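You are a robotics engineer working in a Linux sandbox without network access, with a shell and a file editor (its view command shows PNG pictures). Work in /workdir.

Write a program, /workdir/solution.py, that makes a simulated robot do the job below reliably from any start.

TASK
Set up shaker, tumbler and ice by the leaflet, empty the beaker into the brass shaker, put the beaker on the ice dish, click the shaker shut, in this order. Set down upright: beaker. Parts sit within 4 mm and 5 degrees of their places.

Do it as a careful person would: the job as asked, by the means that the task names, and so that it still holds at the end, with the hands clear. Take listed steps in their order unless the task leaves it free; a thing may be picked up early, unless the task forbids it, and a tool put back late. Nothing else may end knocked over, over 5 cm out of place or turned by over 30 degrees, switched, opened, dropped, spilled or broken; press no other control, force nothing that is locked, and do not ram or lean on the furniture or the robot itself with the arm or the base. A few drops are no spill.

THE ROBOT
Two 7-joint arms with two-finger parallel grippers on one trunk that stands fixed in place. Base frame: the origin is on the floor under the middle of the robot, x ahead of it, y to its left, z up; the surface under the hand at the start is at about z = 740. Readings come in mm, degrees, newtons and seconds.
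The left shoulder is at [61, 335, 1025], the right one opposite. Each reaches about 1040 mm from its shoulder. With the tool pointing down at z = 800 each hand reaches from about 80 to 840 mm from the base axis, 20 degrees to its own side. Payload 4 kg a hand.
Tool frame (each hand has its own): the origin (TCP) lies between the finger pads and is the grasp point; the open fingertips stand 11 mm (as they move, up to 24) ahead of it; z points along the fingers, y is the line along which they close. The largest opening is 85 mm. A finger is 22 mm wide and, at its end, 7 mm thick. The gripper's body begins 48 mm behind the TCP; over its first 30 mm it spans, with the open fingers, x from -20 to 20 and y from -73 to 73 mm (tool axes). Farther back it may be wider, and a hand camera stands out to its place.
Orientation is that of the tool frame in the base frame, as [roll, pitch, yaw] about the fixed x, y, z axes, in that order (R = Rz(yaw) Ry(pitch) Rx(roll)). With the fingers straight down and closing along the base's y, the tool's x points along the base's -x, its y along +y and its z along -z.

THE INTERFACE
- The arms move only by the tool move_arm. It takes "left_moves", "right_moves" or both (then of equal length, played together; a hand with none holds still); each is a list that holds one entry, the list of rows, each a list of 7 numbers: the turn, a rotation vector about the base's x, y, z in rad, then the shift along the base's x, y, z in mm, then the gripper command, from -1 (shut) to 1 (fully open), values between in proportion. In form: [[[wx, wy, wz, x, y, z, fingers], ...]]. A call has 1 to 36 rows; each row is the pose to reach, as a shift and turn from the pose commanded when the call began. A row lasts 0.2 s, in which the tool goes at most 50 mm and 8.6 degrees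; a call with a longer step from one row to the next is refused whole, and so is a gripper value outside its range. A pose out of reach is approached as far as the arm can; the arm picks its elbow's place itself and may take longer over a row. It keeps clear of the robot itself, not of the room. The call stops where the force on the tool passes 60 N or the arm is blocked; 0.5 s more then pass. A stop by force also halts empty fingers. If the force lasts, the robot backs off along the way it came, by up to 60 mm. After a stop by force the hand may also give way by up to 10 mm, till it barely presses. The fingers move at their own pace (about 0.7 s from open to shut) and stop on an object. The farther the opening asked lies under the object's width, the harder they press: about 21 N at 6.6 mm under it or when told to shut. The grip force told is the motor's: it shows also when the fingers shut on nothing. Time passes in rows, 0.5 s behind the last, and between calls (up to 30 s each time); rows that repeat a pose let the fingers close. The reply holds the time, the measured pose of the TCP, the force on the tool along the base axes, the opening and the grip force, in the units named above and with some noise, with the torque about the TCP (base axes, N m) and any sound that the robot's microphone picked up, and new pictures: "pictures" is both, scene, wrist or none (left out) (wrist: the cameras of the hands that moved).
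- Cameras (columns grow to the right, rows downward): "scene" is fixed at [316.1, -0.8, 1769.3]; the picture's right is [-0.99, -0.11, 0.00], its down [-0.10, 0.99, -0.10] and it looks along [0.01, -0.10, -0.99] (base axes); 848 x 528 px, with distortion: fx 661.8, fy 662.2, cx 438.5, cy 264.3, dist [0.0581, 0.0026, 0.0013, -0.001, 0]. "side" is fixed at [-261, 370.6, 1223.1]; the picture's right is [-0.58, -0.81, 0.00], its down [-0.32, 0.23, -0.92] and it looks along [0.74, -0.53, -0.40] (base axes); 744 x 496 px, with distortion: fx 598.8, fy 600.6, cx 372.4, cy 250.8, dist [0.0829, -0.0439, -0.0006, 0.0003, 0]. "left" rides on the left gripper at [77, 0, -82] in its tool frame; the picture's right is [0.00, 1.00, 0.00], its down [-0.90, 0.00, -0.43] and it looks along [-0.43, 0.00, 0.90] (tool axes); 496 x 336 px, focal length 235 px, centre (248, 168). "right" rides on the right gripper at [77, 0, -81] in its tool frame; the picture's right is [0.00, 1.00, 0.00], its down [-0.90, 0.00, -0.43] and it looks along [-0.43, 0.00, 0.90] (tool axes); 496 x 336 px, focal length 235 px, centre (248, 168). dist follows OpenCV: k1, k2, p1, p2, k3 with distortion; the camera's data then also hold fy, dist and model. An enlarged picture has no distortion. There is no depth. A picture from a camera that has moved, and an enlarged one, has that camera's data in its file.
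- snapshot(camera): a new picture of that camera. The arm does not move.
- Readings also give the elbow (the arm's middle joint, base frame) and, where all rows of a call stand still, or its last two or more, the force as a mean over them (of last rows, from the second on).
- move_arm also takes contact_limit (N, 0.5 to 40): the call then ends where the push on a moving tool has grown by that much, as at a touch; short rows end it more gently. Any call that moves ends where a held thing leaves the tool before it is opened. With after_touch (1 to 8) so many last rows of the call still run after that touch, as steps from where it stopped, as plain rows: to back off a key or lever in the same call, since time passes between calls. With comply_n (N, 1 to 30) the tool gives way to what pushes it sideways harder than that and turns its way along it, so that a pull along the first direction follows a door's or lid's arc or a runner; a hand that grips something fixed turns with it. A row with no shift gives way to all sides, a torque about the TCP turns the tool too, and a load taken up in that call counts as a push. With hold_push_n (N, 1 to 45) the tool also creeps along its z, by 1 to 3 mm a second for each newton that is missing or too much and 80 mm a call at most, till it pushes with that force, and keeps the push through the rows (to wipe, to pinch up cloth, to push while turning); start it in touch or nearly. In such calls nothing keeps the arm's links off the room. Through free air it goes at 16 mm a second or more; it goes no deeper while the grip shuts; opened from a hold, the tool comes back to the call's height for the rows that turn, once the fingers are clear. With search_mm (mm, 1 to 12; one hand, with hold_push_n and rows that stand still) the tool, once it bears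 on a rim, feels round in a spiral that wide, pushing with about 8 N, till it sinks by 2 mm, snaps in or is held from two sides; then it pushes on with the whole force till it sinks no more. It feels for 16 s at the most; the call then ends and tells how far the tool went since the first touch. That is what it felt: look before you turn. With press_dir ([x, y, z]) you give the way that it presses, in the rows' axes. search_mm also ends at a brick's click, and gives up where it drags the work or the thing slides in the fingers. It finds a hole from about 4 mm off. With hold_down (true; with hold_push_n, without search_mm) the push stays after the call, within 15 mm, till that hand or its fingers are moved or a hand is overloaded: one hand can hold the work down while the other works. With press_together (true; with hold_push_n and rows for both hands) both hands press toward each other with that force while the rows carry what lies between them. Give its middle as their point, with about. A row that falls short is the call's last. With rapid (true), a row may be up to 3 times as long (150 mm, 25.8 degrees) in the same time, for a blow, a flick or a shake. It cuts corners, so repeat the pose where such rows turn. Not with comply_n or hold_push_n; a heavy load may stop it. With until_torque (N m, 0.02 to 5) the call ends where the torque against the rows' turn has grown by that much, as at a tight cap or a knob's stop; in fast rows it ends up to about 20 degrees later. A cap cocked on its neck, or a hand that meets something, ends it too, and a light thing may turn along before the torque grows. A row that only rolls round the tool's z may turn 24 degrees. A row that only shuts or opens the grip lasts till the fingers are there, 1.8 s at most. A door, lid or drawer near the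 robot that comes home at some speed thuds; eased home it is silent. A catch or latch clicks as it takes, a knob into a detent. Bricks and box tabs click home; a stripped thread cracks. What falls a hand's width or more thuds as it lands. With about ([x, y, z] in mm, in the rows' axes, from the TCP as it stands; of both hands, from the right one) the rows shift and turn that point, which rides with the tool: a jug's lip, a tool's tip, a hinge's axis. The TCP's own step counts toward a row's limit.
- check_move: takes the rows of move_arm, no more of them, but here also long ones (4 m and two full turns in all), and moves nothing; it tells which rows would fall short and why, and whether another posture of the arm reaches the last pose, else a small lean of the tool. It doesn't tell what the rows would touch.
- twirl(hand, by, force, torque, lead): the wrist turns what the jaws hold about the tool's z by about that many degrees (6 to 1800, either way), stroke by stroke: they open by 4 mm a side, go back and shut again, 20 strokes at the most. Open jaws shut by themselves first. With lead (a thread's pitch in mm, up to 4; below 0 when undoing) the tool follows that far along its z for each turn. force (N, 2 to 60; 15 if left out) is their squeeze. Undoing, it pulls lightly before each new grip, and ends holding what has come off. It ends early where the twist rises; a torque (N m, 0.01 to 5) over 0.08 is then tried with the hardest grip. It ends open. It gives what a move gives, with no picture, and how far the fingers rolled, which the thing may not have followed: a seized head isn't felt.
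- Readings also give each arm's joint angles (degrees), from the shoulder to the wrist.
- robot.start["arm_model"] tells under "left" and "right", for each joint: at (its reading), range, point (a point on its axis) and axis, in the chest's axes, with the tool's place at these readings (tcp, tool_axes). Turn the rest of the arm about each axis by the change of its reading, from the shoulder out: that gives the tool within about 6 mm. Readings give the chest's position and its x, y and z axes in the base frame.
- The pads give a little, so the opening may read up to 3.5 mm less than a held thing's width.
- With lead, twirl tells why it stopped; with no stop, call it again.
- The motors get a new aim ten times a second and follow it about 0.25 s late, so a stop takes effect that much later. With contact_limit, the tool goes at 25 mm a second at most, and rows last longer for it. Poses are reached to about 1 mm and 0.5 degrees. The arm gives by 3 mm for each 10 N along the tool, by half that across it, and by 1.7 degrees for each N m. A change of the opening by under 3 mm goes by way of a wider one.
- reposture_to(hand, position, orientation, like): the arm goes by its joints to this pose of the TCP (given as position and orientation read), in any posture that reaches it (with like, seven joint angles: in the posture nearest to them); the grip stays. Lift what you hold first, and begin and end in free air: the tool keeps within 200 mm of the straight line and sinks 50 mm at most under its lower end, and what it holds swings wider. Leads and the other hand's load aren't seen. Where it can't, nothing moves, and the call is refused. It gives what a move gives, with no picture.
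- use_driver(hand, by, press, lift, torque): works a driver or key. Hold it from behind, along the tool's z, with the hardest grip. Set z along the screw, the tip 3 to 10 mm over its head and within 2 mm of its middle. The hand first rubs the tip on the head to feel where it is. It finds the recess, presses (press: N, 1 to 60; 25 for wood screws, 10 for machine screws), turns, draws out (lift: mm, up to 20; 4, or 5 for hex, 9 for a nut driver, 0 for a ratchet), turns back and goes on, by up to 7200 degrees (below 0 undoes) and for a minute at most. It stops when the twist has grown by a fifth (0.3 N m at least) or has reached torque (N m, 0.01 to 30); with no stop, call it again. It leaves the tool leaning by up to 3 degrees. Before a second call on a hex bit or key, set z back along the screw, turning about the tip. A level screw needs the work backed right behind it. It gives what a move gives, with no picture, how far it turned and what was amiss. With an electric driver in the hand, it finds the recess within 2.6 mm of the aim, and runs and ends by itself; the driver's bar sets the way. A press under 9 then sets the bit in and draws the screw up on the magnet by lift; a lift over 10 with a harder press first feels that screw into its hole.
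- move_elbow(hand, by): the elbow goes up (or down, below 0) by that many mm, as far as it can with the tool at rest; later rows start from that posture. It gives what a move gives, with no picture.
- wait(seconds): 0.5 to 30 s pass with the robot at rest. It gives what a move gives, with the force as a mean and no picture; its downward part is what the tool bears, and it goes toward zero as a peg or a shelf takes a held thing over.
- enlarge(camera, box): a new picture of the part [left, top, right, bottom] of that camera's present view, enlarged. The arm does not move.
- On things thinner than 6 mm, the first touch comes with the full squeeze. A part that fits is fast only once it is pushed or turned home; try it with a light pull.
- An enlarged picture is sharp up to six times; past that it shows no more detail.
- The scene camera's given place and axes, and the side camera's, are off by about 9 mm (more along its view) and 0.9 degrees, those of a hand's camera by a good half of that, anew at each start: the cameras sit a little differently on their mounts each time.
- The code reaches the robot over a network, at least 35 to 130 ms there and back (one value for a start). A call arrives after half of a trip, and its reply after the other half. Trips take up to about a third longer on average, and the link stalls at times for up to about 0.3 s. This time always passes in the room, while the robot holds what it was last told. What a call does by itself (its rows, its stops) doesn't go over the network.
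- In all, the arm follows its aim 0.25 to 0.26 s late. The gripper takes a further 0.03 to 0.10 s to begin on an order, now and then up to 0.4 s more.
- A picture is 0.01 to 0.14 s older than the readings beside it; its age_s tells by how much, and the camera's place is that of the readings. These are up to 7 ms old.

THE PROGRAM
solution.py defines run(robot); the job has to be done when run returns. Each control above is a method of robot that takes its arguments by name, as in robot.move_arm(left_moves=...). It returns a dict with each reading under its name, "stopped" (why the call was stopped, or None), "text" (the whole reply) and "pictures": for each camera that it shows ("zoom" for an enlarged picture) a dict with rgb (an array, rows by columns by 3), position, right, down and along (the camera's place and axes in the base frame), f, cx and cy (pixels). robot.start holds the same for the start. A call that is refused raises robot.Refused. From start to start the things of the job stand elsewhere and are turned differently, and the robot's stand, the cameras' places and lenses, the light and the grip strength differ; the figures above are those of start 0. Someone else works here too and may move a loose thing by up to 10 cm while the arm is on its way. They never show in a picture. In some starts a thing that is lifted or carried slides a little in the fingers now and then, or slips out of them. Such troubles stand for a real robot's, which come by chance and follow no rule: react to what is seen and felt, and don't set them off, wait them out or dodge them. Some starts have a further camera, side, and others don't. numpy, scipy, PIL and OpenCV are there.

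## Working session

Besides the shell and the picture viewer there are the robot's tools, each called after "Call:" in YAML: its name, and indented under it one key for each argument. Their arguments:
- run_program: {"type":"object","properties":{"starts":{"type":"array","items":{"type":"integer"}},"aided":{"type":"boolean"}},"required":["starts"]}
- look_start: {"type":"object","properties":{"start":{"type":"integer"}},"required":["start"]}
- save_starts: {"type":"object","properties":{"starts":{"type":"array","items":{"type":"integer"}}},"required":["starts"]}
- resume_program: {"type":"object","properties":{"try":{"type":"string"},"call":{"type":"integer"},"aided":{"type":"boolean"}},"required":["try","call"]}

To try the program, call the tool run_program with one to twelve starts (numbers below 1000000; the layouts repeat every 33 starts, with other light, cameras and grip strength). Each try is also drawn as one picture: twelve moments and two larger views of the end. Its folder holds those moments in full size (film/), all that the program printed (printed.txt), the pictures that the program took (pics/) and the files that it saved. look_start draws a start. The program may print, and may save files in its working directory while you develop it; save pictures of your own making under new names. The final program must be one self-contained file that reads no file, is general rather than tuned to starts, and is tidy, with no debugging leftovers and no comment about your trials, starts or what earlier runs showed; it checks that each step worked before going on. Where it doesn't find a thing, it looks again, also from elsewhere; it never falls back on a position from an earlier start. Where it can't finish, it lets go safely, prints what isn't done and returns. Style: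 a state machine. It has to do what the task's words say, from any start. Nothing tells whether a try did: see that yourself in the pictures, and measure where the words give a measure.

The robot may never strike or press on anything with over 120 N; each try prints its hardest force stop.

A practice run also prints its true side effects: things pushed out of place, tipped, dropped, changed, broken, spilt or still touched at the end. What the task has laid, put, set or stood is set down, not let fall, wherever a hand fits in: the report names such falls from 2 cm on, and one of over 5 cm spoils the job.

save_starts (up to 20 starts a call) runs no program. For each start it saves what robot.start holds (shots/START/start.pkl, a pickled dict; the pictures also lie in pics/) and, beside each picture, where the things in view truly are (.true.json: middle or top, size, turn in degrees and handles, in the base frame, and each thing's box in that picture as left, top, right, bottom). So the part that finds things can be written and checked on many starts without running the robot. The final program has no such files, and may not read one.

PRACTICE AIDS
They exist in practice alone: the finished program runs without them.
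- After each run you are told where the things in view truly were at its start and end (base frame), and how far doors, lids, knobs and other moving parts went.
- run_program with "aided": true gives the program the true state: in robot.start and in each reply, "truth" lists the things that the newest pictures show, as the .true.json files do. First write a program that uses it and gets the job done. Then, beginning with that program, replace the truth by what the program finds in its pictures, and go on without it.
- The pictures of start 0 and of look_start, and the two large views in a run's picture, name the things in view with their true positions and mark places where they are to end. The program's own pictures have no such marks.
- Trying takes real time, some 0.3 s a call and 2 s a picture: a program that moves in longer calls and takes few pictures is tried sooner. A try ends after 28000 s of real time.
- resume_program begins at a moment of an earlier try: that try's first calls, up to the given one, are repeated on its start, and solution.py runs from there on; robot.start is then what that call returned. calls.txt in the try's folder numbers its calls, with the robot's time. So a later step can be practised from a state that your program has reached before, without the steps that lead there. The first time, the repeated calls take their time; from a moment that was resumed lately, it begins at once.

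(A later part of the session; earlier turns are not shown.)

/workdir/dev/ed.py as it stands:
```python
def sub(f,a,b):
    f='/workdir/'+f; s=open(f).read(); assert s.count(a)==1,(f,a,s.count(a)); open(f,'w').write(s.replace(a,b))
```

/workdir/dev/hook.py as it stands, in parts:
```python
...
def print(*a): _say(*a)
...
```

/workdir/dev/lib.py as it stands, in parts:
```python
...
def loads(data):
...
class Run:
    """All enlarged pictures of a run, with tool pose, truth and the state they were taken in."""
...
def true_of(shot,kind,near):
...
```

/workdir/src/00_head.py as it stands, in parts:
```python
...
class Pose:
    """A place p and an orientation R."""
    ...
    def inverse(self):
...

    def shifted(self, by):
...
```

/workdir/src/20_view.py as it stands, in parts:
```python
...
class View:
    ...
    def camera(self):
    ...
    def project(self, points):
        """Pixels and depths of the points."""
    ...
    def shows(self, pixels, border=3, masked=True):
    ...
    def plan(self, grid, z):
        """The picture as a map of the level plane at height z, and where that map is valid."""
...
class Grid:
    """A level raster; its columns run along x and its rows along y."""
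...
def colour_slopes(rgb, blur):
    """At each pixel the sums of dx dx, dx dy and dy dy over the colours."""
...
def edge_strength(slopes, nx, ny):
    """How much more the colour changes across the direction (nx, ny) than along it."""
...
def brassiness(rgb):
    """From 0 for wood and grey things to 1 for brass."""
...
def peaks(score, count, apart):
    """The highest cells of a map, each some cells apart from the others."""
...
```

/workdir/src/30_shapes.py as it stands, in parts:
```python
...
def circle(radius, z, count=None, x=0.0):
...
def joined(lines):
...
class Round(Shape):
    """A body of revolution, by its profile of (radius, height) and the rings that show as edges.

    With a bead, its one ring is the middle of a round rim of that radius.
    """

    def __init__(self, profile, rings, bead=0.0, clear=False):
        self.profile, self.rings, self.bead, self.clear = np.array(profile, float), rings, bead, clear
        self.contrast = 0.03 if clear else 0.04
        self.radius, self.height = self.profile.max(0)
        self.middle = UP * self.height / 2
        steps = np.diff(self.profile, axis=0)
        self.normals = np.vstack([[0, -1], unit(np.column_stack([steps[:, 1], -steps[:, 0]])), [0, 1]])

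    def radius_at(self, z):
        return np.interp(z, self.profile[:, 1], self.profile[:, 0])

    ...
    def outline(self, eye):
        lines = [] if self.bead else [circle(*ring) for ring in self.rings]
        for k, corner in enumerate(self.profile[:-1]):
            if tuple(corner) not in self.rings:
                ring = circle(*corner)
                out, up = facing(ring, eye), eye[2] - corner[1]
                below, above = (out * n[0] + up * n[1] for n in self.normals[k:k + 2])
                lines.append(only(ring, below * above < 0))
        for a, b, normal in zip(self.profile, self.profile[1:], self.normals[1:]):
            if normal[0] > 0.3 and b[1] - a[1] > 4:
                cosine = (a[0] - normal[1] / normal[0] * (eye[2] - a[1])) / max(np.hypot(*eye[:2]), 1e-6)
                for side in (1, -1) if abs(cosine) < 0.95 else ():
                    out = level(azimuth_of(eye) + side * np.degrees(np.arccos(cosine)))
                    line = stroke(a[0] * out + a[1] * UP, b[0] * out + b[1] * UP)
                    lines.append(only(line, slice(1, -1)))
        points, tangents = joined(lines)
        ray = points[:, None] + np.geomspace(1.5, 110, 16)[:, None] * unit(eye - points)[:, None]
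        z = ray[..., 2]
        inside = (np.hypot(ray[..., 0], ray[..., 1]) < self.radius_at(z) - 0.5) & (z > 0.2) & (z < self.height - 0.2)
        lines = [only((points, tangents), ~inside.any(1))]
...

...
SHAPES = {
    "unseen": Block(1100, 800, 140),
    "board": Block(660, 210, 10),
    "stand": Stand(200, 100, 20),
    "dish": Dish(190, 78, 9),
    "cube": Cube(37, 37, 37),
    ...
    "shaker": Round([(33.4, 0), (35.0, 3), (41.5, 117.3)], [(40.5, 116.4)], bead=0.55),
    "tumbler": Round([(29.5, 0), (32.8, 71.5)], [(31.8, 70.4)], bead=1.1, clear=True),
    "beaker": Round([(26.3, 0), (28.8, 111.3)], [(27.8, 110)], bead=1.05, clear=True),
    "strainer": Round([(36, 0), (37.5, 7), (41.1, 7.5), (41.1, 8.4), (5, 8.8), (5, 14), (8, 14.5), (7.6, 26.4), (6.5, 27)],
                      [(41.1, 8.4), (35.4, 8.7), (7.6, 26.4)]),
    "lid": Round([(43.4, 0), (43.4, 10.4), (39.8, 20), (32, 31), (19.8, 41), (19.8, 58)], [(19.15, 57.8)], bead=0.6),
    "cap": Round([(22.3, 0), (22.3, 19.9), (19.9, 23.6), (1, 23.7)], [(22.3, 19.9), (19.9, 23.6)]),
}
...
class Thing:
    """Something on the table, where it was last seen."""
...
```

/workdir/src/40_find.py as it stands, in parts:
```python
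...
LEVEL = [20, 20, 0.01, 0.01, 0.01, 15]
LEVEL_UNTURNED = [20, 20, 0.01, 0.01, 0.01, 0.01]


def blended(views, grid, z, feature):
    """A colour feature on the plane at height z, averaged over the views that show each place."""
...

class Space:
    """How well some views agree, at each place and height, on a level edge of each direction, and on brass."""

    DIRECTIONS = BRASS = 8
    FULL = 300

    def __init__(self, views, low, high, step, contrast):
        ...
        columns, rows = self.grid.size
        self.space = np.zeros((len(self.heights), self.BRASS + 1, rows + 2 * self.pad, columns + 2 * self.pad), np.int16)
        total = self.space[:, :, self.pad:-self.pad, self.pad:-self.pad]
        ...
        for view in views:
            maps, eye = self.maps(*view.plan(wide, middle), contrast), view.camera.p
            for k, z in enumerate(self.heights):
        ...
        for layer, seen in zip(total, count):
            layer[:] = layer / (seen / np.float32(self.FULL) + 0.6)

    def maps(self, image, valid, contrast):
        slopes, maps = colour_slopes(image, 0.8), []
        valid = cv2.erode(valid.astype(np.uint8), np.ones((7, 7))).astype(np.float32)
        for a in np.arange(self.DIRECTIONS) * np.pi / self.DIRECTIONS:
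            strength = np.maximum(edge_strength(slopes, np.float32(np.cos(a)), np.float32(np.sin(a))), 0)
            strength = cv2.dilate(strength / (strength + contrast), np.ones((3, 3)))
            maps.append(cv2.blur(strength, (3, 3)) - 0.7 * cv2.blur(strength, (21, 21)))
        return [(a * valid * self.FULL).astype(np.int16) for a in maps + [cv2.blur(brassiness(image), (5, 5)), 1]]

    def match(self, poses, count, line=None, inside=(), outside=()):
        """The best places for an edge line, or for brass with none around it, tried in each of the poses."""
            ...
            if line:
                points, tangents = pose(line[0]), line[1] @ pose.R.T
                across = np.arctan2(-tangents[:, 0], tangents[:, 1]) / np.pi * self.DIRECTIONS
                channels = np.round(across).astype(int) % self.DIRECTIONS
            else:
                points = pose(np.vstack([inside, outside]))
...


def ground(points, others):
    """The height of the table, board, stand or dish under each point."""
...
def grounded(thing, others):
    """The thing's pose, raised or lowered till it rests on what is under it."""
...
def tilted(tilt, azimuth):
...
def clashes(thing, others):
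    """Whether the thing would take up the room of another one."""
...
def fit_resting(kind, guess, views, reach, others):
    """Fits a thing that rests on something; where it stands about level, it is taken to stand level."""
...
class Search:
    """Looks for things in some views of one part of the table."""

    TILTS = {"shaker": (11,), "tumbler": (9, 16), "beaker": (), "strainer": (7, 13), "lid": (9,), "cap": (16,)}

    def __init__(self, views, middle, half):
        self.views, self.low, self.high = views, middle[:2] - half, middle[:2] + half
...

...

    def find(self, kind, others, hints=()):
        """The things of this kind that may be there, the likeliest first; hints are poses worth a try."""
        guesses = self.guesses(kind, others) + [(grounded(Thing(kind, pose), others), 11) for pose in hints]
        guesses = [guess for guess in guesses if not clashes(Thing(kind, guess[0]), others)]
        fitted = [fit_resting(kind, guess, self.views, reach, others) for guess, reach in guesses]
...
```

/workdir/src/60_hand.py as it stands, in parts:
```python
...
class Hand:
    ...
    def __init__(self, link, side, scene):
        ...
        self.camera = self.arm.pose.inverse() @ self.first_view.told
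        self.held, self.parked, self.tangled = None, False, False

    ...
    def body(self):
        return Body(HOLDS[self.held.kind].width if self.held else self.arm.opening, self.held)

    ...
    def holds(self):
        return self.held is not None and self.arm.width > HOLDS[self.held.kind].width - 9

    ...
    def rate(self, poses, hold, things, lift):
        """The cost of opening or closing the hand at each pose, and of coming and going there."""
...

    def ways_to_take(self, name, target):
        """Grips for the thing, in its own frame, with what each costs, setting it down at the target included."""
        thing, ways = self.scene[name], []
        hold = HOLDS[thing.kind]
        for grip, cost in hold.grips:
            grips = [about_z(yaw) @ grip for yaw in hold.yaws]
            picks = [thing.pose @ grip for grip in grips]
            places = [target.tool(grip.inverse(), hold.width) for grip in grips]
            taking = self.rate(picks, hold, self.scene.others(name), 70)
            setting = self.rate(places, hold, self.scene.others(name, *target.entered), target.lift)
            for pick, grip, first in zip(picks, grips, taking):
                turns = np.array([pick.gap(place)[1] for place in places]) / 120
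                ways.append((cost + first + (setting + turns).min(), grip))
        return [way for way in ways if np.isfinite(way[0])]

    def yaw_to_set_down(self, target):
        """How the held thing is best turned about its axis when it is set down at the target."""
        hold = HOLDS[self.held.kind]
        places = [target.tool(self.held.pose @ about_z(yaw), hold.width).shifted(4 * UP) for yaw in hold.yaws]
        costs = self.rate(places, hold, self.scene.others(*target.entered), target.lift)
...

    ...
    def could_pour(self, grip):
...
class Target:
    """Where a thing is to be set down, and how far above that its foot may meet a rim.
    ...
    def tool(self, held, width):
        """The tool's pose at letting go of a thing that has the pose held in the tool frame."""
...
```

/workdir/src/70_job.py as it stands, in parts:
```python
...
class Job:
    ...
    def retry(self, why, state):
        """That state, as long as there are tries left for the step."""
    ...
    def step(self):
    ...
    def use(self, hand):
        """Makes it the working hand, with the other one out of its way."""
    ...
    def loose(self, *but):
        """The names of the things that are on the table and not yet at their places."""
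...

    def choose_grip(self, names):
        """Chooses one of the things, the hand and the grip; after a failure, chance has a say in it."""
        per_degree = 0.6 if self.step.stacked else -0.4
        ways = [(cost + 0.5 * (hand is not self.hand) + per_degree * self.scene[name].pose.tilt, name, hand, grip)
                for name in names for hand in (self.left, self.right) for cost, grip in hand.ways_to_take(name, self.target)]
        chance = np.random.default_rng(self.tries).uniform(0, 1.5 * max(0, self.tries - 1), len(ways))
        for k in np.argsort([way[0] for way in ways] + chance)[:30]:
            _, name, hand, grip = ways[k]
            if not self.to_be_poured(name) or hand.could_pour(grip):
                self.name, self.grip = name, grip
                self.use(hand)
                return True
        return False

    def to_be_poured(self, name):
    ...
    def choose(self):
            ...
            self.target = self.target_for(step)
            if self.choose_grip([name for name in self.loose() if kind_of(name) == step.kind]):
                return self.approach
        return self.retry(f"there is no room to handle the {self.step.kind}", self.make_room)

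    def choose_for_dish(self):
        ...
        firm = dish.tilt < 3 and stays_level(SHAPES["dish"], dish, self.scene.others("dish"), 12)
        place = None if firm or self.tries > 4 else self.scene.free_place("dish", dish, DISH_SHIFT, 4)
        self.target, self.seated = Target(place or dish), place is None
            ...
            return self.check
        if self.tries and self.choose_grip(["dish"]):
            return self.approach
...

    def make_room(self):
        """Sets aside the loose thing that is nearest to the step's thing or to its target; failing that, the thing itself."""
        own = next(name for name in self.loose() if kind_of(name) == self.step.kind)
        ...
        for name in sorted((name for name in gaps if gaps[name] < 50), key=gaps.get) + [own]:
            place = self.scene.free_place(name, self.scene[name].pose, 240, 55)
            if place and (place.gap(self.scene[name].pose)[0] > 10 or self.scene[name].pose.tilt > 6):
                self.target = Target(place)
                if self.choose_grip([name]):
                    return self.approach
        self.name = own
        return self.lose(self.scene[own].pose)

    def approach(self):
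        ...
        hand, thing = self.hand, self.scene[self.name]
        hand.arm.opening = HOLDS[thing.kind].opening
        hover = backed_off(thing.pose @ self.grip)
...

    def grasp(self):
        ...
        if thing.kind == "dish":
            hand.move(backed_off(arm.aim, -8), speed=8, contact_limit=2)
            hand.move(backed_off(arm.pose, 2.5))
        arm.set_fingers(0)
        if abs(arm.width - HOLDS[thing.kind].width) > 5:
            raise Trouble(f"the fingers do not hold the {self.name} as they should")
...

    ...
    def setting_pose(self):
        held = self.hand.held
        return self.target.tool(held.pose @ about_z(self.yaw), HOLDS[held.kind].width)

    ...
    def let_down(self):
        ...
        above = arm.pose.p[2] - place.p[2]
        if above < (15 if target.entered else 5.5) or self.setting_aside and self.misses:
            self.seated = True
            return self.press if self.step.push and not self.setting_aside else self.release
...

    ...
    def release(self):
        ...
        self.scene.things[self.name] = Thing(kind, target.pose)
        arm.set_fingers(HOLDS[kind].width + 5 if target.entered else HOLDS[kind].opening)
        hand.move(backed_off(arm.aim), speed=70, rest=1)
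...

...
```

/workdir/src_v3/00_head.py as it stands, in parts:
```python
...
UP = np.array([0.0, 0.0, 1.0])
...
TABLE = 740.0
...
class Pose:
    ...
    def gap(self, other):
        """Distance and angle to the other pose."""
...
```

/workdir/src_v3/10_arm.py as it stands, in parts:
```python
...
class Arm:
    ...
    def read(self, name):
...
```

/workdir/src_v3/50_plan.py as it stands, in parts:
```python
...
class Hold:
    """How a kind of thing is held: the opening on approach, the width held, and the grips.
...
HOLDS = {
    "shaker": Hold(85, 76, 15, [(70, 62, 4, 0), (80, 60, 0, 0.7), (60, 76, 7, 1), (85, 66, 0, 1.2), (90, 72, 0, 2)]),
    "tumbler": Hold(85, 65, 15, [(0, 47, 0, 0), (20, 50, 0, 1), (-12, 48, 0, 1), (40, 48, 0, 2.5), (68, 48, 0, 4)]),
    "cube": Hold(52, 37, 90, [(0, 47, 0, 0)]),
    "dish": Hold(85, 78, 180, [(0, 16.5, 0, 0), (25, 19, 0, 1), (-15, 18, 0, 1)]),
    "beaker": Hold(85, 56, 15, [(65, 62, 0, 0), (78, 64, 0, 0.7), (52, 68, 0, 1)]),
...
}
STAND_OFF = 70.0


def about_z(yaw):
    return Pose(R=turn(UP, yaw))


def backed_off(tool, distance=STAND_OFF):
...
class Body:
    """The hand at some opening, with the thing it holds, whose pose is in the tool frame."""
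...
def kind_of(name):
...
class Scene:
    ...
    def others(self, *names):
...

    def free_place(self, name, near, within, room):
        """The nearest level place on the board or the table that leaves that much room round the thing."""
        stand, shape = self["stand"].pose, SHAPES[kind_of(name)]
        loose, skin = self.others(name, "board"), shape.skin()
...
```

```bash
cd /workdir && python3 - <<'E'
exec(open('dev/ed.py').read())
# shapes: rings of the underside
sub('src/30_shapes.py','''    With a bead, its one ring is the middle of a round rim of that radius.
    """

    def __init__(self, profile, rings, bead=0.0, clear=False):
        self.profile, self.rings, self.bead, self.clear = np.array(profile, float), rings, bead, clear
''','''    With a bead, its one ring is the middle of a round rim of that radius. Rings of the radii in under show from below.
    """

    def __init__(self, profile, rings, bead=0.0, clear=False, under=()):
        self.profile, self.rings, self.bead, self.clear = np.array(profile, float), rings, bead, clear
        self.under = [(radius, 0) for radius in under]
''')
sub('src/30_shapes.py','''        lines = [] if self.bead else [circle(*ring) for ring in self.rings]
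        for k, corner in enumerate(self.profile[:-1]):
            if tuple(corner) not in self.rings:
''','''        rings = ([] if self.bead else self.rings) + (self.under if eye[2] < 0 else [])
        lines = [circle(*ring) for ring in rings]
        for k, corner in enumerate(self.profile[:-1]):
            if tuple(corner) not in rings:
''')
sub('src/30_shapes.py','''[(31.8, 70.4)], bead=1.1, clear=True),''','''[(31.8, 70.4)], bead=1.1, clear=True, under=[29.5]),''')
sub('src/30_shapes.py','''(7.6, 26.4)]),''','''(7.6, 26.4)], under=[36]),''')
sub('src/30_shapes.py','''    "lid": Round([(43.4, 0), (43.4, 10.4), (39.8, 20), (32, 31), (19.8, 41), (19.8, 58)], [(19.15, 57.8)], bead=0.6),''',
'''    "lid": Round([(43.4, 0), (43.4, 10.4), (39.8, 20), (32, 31), (19.8, 41), (19.8, 58)], [(19.15, 57.8)],
                 bead=0.6, under=[43.4, 42]),''')
sub('src/30_shapes.py','''[(22.3, 19.9), (19.9, 23.6)]),''','''[(22.3, 19.9), (19.9, 23.6)], under=[22.3, 20.2]),''')
# search
sub('src/40_find.py','''class Space:
    """How well some views agree, at each place and height, on a level edge of each direction, and on brass."""

    DIRECTIONS = BRASS = 8
    FULL = 300
''','''def edge_maps(image, valid, contrast):
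    """For each of some directions, how much an edge stands out near each pixel; then brass; then what is valid."""
    slopes, maps = colour_slopes(image, 0.8), []
    valid = cv2.erode(valid.astype(np.uint8), np.ones((7, 7))).astype(np.float32)
    for a in np.arange(DIRECTIONS) * np.pi / DIRECTIONS:
        strength = np.maximum(edge_strength(slopes, np.float32(np.cos(a)), np.float32(np.sin(a))), 0)
        strength = cv2.dilate(strength / (strength + contrast), np.ones((3, 3)))
        maps.append(cv2.blur(strength, (3, 3)) - 0.7 * cv2.blur(strength, (21, 21)))
    return [(a * valid * FULL).astype(np.int16) for a in maps + [cv2.blur(brassiness(image), (5, 5)), 1]]


def edge_channels(tangents):
    """Which of the edge maps show edges that run these ways."""
    return np.round(np.arctan2(-tangents[..., 0], tangents[..., 1]) / np.pi * DIRECTIONS).astype(int) % DIRECTIONS


class Space:
    """How well some views agree, at each place and height, on a level edge of each direction, and on brass."""
''')
sub('src/40_find.py','''    def maps(self, image, valid, contrast):
        slopes, maps = colour_slopes(image, 0.8), []
        valid = cv2.erode(valid.astype(np.uint8), np.ones((7, 7))).astype(np.float32)
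        for a in np.arange(self.DIRECTIONS) * np.pi / self.DIRECTIONS:
            strength = np.maximum(edge_strength(slopes, np.float32(np.cos(a)), np.float32(np.sin(a))), 0)
            strength = cv2.dilate(strength / (strength + contrast), np.ones((3, 3)))
            maps.append(cv2.blur(strength, (3, 3)) - 0.7 * cv2.blur(strength, (21, 21)))
        return [(a * valid * self.FULL).astype(np.int16) for a in maps + [cv2.blur(brassiness(image), (5, 5)), 1]]

''','')
sub('src/40_find.py','self.maps(*view.plan','edge_maps(*view.plan')
sub('src/40_find.py','''                points, tangents = pose(line[0]), line[1] @ pose.R.T
                across = np.arctan2(-tangents[:, 0], tangents[:, 1]) / np.pi * self.DIRECTIONS
                channels = np.round(across).astype(int) % self.DIRECTIONS
''','''                points, channels = pose(line[0]), edge_channels(line[1] @ pose.R.T)
''')
s=open('src/40_find.py').read().replace('self.BRASS','BRASS').replace('self.FULL','FULL'); open('src/40_find.py','w').write(s)
sub('src/40_find.py','''LEVEL_UNTURNED = [20, 20, 0.01, 0.01, 0.01, 0.01]
''','''LEVEL_UNTURNED = [20, 20, 0.01, 0.01, 0.01, 0.01]
DIRECTIONS = BRASS = 8
FULL = 300
''')
sub('src/40_find.py','''"lid": (9,), "cap": (16,)}
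''','''"lid": (9,), "cap": (16,)}
    FALLEN_TILTS = {"tumbler": (87, 180), "strainer": (151,), "lid": (118, 180), "cap": (90, 180)}
''')
sub('src/40_find.py','''    def find(self, kind, others, hints=()):
        """The things of this kind that may be there, the likeliest first; hints are poses worth a try."""
        guesses = self.guesses(kind, others) + [(grounded(Thing(kind, pose), others), 11) for pose in hints]
''','''    def fallen(self, kind, tilt, others):
        """Rough poses of a thing that has come to rest at that tilt, by the rings at its two ends."""
        shape, grid, z = SHAPES[kind], Grid(self.low, self.high, 3.5), TABLE + 30
        wide, places = Grid(self.low - 60, self.high + 60, 1.6), grid.points(0).reshape(-1, 3)
        places[:, 2] = ground(places, others) - TABLE
        points, tangents = joined([circle(*ring, 16) for ring in (shape.rings[0], shape.under[0])])
        turns = [tilted(tilt, a) for a in range(0, 360, 12 if tilt < 180 else 360)]
        poses = [grounded(Thing(kind, Pose(-R @ shape.middle, R)), []) for R in turns]
        scores, count = np.zeros((len(poses), len(places))), np.full(len(places), 0.6)
        for view in self.views:
            maps, eye = np.array(edge_maps(*view.plan(wide, z), 0.05)), view.camera.p
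            shown = view.shows(view.project(places + z * UP)[0])
            count += shown
            for score, pose in zip(scores, poses):
                rays, along = places[shown, None] + pose(points) - eye, tangents @ pose.R.T
                slants = rays[..., :2] / rays[..., 2:]
                cells = np.round((eye[:2] + (z - eye[2]) * slants - wide.low) / wide.step).astype(int)
                x, y = np.moveaxis(np.clip(cells, 0, np.array(wide.size) - 1), -1, 0)
                score[shown] += maps[edge_channels(along[:, :2] - along[:, 2:] * slants), y, x].sum(1)
        tops = peaks((scores.max(0) / count).reshape(grid.size[::-1]), 6, 2)
        cells = [row * grid.size[0] + column for _, row, column in tops]
        return [poses[scores[:, cell].argmax()].shifted(places[cell]) for cell in cells]

    def find(self, kind, others, hints=()):
        """The things of this kind that may be there, the likeliest first.

        Hints are poses worth a try for a thing that was lost; such a thing may also have fallen over.
        """
        guesses = self.guesses(kind, others) + [(grounded(Thing(kind, pose), others), 11) for pose in hints]
        for tilt in self.FALLEN_TILTS.get(kind, ()) if hints else ():
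            guesses += [(pose, 7) for pose in self.fallen(kind, tilt, others)]
''')
# holds
sub('src/50_plan.py','''STAND_OFF = 70.0
''','''# Grips that turn a thing by a quarter turn or more: the hand comes in leaning one way, and leaves leaning the other.
RIGHTING_HOLDS = {
    "tumbler": Hold(85, 64, 15, [(55, 42, 6, 0), (-35, 42, 6, 0), (-125, 32, 8, 0), (145, 32, 8, 0)]),
    "strainer": Hold(85, 81, 15, [(-96, 8, 6, 0), (116, 8, 6, 0), (-86, 8, 6, 0), (106, 8, 6, 0)]),
    "lid": Hold(62, 40, 15, [(-55, 56, 14, 0), (-65, 55, 14, 0), (70, 55, 14, 0), (80, 54, 14, 0)]),
    "cap": Hold(66, 46.5, 15, [(55, 17.5, 13, 0), (-35, 17, 13, 0), (-125, 6.5, 13, 0), (145, 6.5, 13, 0)]),
}
STAND_OFF = 70.0
DISH_SHIFT = 42
''')
sub('src/50_plan.py','''def about_z(yaw):
''','''def has_fallen(thing):
    return thing.kind in RIGHTING_HOLDS and thing.pose.tilt > 60


def hold_for(thing):
    return (RIGHTING_HOLDS if has_fallen(thing) else HOLDS)[thing.kind]


def about_z(yaw):
''')
sub('src/50_plan.py','''        """The nearest level place on the board or the table that leaves that much room round the thing."""
''','''        """The nearest level place that leaves that much room round the thing; the dish is only shifted a little."""
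        within, room = (42, 4) if name == "dish" else (within, room)
''')
sub('src/50_plan.py','DISH_SHIFT = 42\n','')
sub('src/50_plan.py','def free_place(self, name, near, within, room):','def free_place(self, name, near, within=240, room=55):')
sub('src/70_job.py','self.scene.free_place("dish", dish, DISH_SHIFT, 4)','self.scene.free_place("dish", dish)')
sub('src/60_hand.py','self.held, self.parked, self.tangled = None, False, False','self.hold, self.held, self.parked, self.tangled = None, None, False, False')
sub('src/60_hand.py','Body(HOLDS[self.held.kind].width if','Body(self.hold.width if')
sub('src/60_hand.py','self.arm.width > HOLDS[self.held.kind].width - 9','self.arm.width > self.hold.width - 9')
sub('src/60_hand.py','''    def ways_to_take(self, name, target):
        """Grips for the thing, in its own frame, with what each costs, setting it down at the target included."""
        thing, ways = self.scene[name], []
        hold = HOLDS[thing.kind]
        for grip, cost in hold.grips:
            grips = [about_z(yaw) @ grip for yaw in hold.yaws]
            picks = [thing.pose @ grip for grip in grips]
            places = [target.tool(grip.inverse(), hold.width) for grip in grips]
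            taking = self.rate(picks, hold, self.scene.others(name), 70)
            setting = self.rate(places, hold, self.scene.others(name, *target.entered), target.lift)
            for pick, grip, first in zip(picks, grips, taking):
                turns = np.array([pick.gap(place)[1] for place in places]) / 120
                ways.append((cost + first + (setting + turns).min(), grip))
        return [way for way in ways if np.isfinite(way[0])]
''','''    def ways_to_take(self, name, targets):
        """Ways to bring the thing to one of the targets, as (cost, grip in the thing's frame, target)."""
        thing, ways = self.scene[name], []
        hold = hold_for(thing)
        for grip, cost in hold.grips:
            grips = [about_z(yaw) @ grip for yaw in hold.yaws]
            picks = [thing.pose @ grip for grip in grips]
            taking = self.rate(picks, hold, self.scene.others(name), 70)
            for target in targets if np.isfinite(taking).any() else ():
                places = [target.tool(grip.inverse(), hold.width) for grip in grips]
                setting = self.rate(places, hold, self.scene.others(name, *target.entered), target.lift)
                for pick, grip, first in zip(picks, grips, taking):
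                    turns = np.array([pick.gap(place)[1] for place in places]) / 120
                    ways.append((cost + first + (setting + turns).min(), grip, target))
        return [way for way in ways if np.isfinite(way[0])]
''')
sub('src/60_hand.py','        hold = HOLDS[self.held.kind]\n','        hold = self.hold\n')
sub('src/70_job.py','''    def choose_grip(self, names):
        """Chooses one of the things, the hand and the grip; after a failure, chance has a say in it."""
        per_degree = 0.6 if self.step.stacked else -0.4
        ways = [(cost + 0.5 * (hand is not self.hand) + per_degree * self.scene[name].pose.tilt, name, hand, grip)
                for name in names for hand in (self.left, self.right) for cost, grip in hand.ways_to_take(name, self.target)]
''','''    def choose_grip(self, names, *targets):
        """Chooses one of the things, the hand, the grip and the target; after a failure, chance has a say in it."""
        per_degree = 0.6 if self.step.stacked else -0.4
        ways = [(cost + 0.5 * (hand is not self.hand) + per_degree * self.scene[name].pose.tilt, name, hand, *way)
                for name in names for hand in (self.left, self.right) for cost, *way in hand.ways_to_take(name, targets)]
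''')
sub('src/70_job.py','''            _, name, hand, grip = ways[k]
            if not self.to_be_poured(name) or hand.could_pour(grip):
                self.name, self.grip = name, grip
                self.use(hand)
''','''            _, name, hand, grip, target = ways[k]
            if not self.to_be_poured(name) or hand.could_pour(grip):
                self.name, self.grip, self.target = name, grip, target
                self.use(hand).hold = hold_for(self.scene[name])
''')
sub('src/70_job.py','''            if self.choose_grip([name for name in self.loose() if kind_of(name) == step.kind]):
''','''            names = [name for name in self.loose() if kind_of(name) == step.kind]
            if has_fallen(self.scene[names[0]]):
                return self.retry(f"the {step.kind} has fallen over", self.set_upright)
            if self.choose_grip(names, self.target):
''')
sub('src/70_job.py','self.choose_grip(["dish"])','self.choose_grip(["dish"], self.target)')
sub('src/70_job.py','''    def make_room(self):
''','''    def set_upright(self):
        """Stands a fallen thing up at a free place; one that is upside down is first turned part of the way."""
        thing, self.setting_aside = self.scene[self.step.kind], True
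        place, tilt = self.scene.free_place(thing.kind, thing.pose), max(thing.pose.tilt - 90, 0)
        if place:
            turned = [Thing(thing.kind, Pose(place.p, tilted(tilt, a))) for a in range(0, 360, 45)]
            places = [grounded(one, self.scene.others()).shifted(3 * UP) for one in turned] if tilt > 45 else [place]
            if self.choose_grip([thing.kind], *map(Target, places)):
                return self.approach
        return self.make_room

    def make_room(self):
''')
sub('src/70_job.py','''            place = self.scene.free_place(name, self.scene[name].pose, 240, 55)
            if place and (place.gap(self.scene[name].pose)[0] > 10 or self.scene[name].pose.tilt > 6):
                self.target = Target(place)
                if self.choose_grip([name]):
                    return self.approach
''','''            pose = self.scene[name].pose
            place = self.scene.free_place(name, pose)
            if place and (place.gap(pose)[0] > 10 or pose.tilt > 6) and self.choose_grip([name], Target(place)):
                return self.approach
''')
sub('src/70_job.py','hand.arm.opening = HOLDS[thing.kind].opening','hand.arm.opening = hand.hold.opening')
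sub('src/70_job.py','abs(arm.width - HOLDS[thing.kind].width)','abs(arm.width - hand.hold.width)')
sub('src/70_job.py','''        held = self.hand.held
        return self.target.tool(held.pose @ about_z(self.yaw), HOLDS[held.kind].width)''','''        return self.target.tool(self.hand.held.pose @ about_z(self.yaw), self.hand.hold.width)''')
sub('src/70_job.py','HOLDS[kind].width + 5 if target.entered else HOLDS[kind].opening','hand.hold.width + 5 if target.entered else hand.hold.opening')
sub('src/70_job.py','''        if above < (15 if target.entered else 5.5) or self.setting_aside and self.misses:
''','''        if above < (15 if target.entered else 5.5) or self.misses and (self.setting_aside or self.step.base == "dish"):
''')
sub('src/50_plan.py','[(0, 16.5, 0, 0), (25, 19, 0, 1), (-15, 18, 0, 1)]','[(0, 18.5, 0, 0), (25, 21, 0, 1), (-15, 20, 0, 1)]')
sub('src/70_job.py','backed_off(arm.aim, -8), speed=8','backed_off(arm.aim, -10), speed=8')
E
grep -n "HOLDS\[" src/*.py; ./build.sh dev
cat > dev/u8.py <<'E'
from lib import *
import sys
# re-look views: how do upright and fallen hypotheses score
for name in sys.argv[1:]:
    r=Run(name); G={}
    for s in r.shots:
        if s['state']=='look_again' and s['file']: G.setdefault(s['ck'][0],[]).append(s)
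    for c,S in G.items():
        j=loads(S[0]['ck'][3])
        if j.last_seen is None or j.looks or len(S)>12 or kind_of(j.name) not in Search.FALLEN_TILTS: continue
        V=[r.wide(S[i:i+4]) for i in range(0,len(S),4)]; k=kind_of(j.name); t=true_of(S[0],k,np.zeros(3)) or true_of(S[-1],k,np.zeros(3))
        se=Search(V,j.last_seen.p,190); others=j.scene.others('unseen'); t0=time.time()
        up=[fit_resting(k,g,V,rc,others) for g,rc in se.guesses(k,others) if not clashes(Thing(k,g),others)]
        fa=[fit_resting(k,g,V,7,others) for tl in se.FALLEN_TILTS[k] for g in se.fallen(k,tl,others) if not clashes(Thing(k,g),others)]
        o=[]
        for A in ([a for a in up+fa if a.pose.tilt<60],[a for a in up+fa if a.pose.tilt>=60]):
            a=max(A,key=lambda a:a.score,default=None); o.append(a and f"{a.score:.2f} t{a.pose.tilt:.0f} {(a.centre-t['centre']).round(1) if t else a.centre}")
        print(name,c,k,t and t['tilt'],'| up',o[0],'| fallen',o[1],f'{time.time()-t0:.0f}s',flush=True)
E
python3 dev/u8.py 033_start159 033_start158 033_start156 033_start188 032_start149 031_start120 028_start129 027_start95 027_start71 027_start69
```

```text
src/60_hand.py:239:        shaker, bare, choices = self.scene["shaker"], Body(HOLDS["beaker"].width), []
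src/60_hand.py:250:        laden, others = Body(HOLDS["beaker"].width, held), self.scene.others("shaker", "beaker")
2300 solution.py
033_start159 275 strainer 0 | up 0.77 t0 [ 0.7 -1.2  0.5] | fallen 0.45 t157 [ 3.9 -1.8 -2.1] 4s
033_start159 351 cap 180 | up 0.56 t18 [ 0.4  1.9 -0.1] | fallen 0.66 t177 [ 0.1 -1.3  0.7] 4s
033_start159 450 cap 180 | up 0.56 t0 [ 0.2 -0.8 -0.2] | fallen 0.67 t177 [ 0.  -0.8  0.5] 3s
033_start159 563 cap 180 | up 0.63 t0 [ 0.1 -0.2 -0.2] | fallen 0.69 t177 [ 0.  -0.1  0. ] 3s
033_start159 676 cap 180 | up 0.55 t7 [-0.2 -0.   0.7] | fallen 0.70 t177 [ 0.2 -1.   0.3] 3s
033_start159 789 cap 180 | up 0.64 t0 [ 0.1 -0.9 -0.2] | fallen 0.68 t177 [-0.  -1.1  0.3] 3s
033_start159 902 cap 180 | up 0.63 t0 [ 0.  -0.3 -0.2] | fallen 0.68 t177 [ 0.  -0.3 -0.4] 3s
033_start159 1004 cap 180 | up 0.60 t0 [ 0.8 -1.  -0.2] | fallen 0.67 t177 [ 0.9 -1.  -0.1] 3s
033_start158 272 strainer 16 | up 0.26 t0 [-1.1 -1.5 -8.5] | fallen 0.26 t154 [  5.4   0.1 -19. ] 3s
033_start156 318 cap 0 | up 0.65 t0 [-1.2  0.4 -0.2] | fallen 0.63 t178 [-1.1  0.5 -2.6] 3s
033_start188 347 cap 0 | up 0.24 t0 [ 0.8  0.3 -0.2] | fallen 0.59 t180 [ 0.6  0.8 -2.8] 3s
032_start149 414 lid 8 | up 0.66 t7 [-0.3  0.8  0.3] | fallen 0.23 t122 [  7.2   2.4 -11.8] 3s
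031_start120 331 cap 0 | up 0.20 t0 [-0.9 -0.6 -0.1] | fallen 0.61 t178 [-0.7 -0.9 -1.7] 3s
028_start129 123 tumbler 0 | up 0.46 t0 [ 0.5 -0.2 -0.3] | fallen 0.53 t176 [ 0.7 -1.   7.1] 4s
027_start95 280 strainer 0 | up 0.65 t0 [-0.6  0.4  0.5] | fallen 0.34 t151 [-6.5 -6.4 -6.7] 3s
027_start71 353 lid 8 | up 0.65 t8 [0.2 0.2 1.3] | fallen 0.17 t172 [ -8.6 -21.9  -6.2] 4s
027_start69 298 lid 7 | up 0.68 t7 [-0.6 -0.7  0.4] | fallen 0.23 t124 [ 13.    0.5 -12.4] 3s
```

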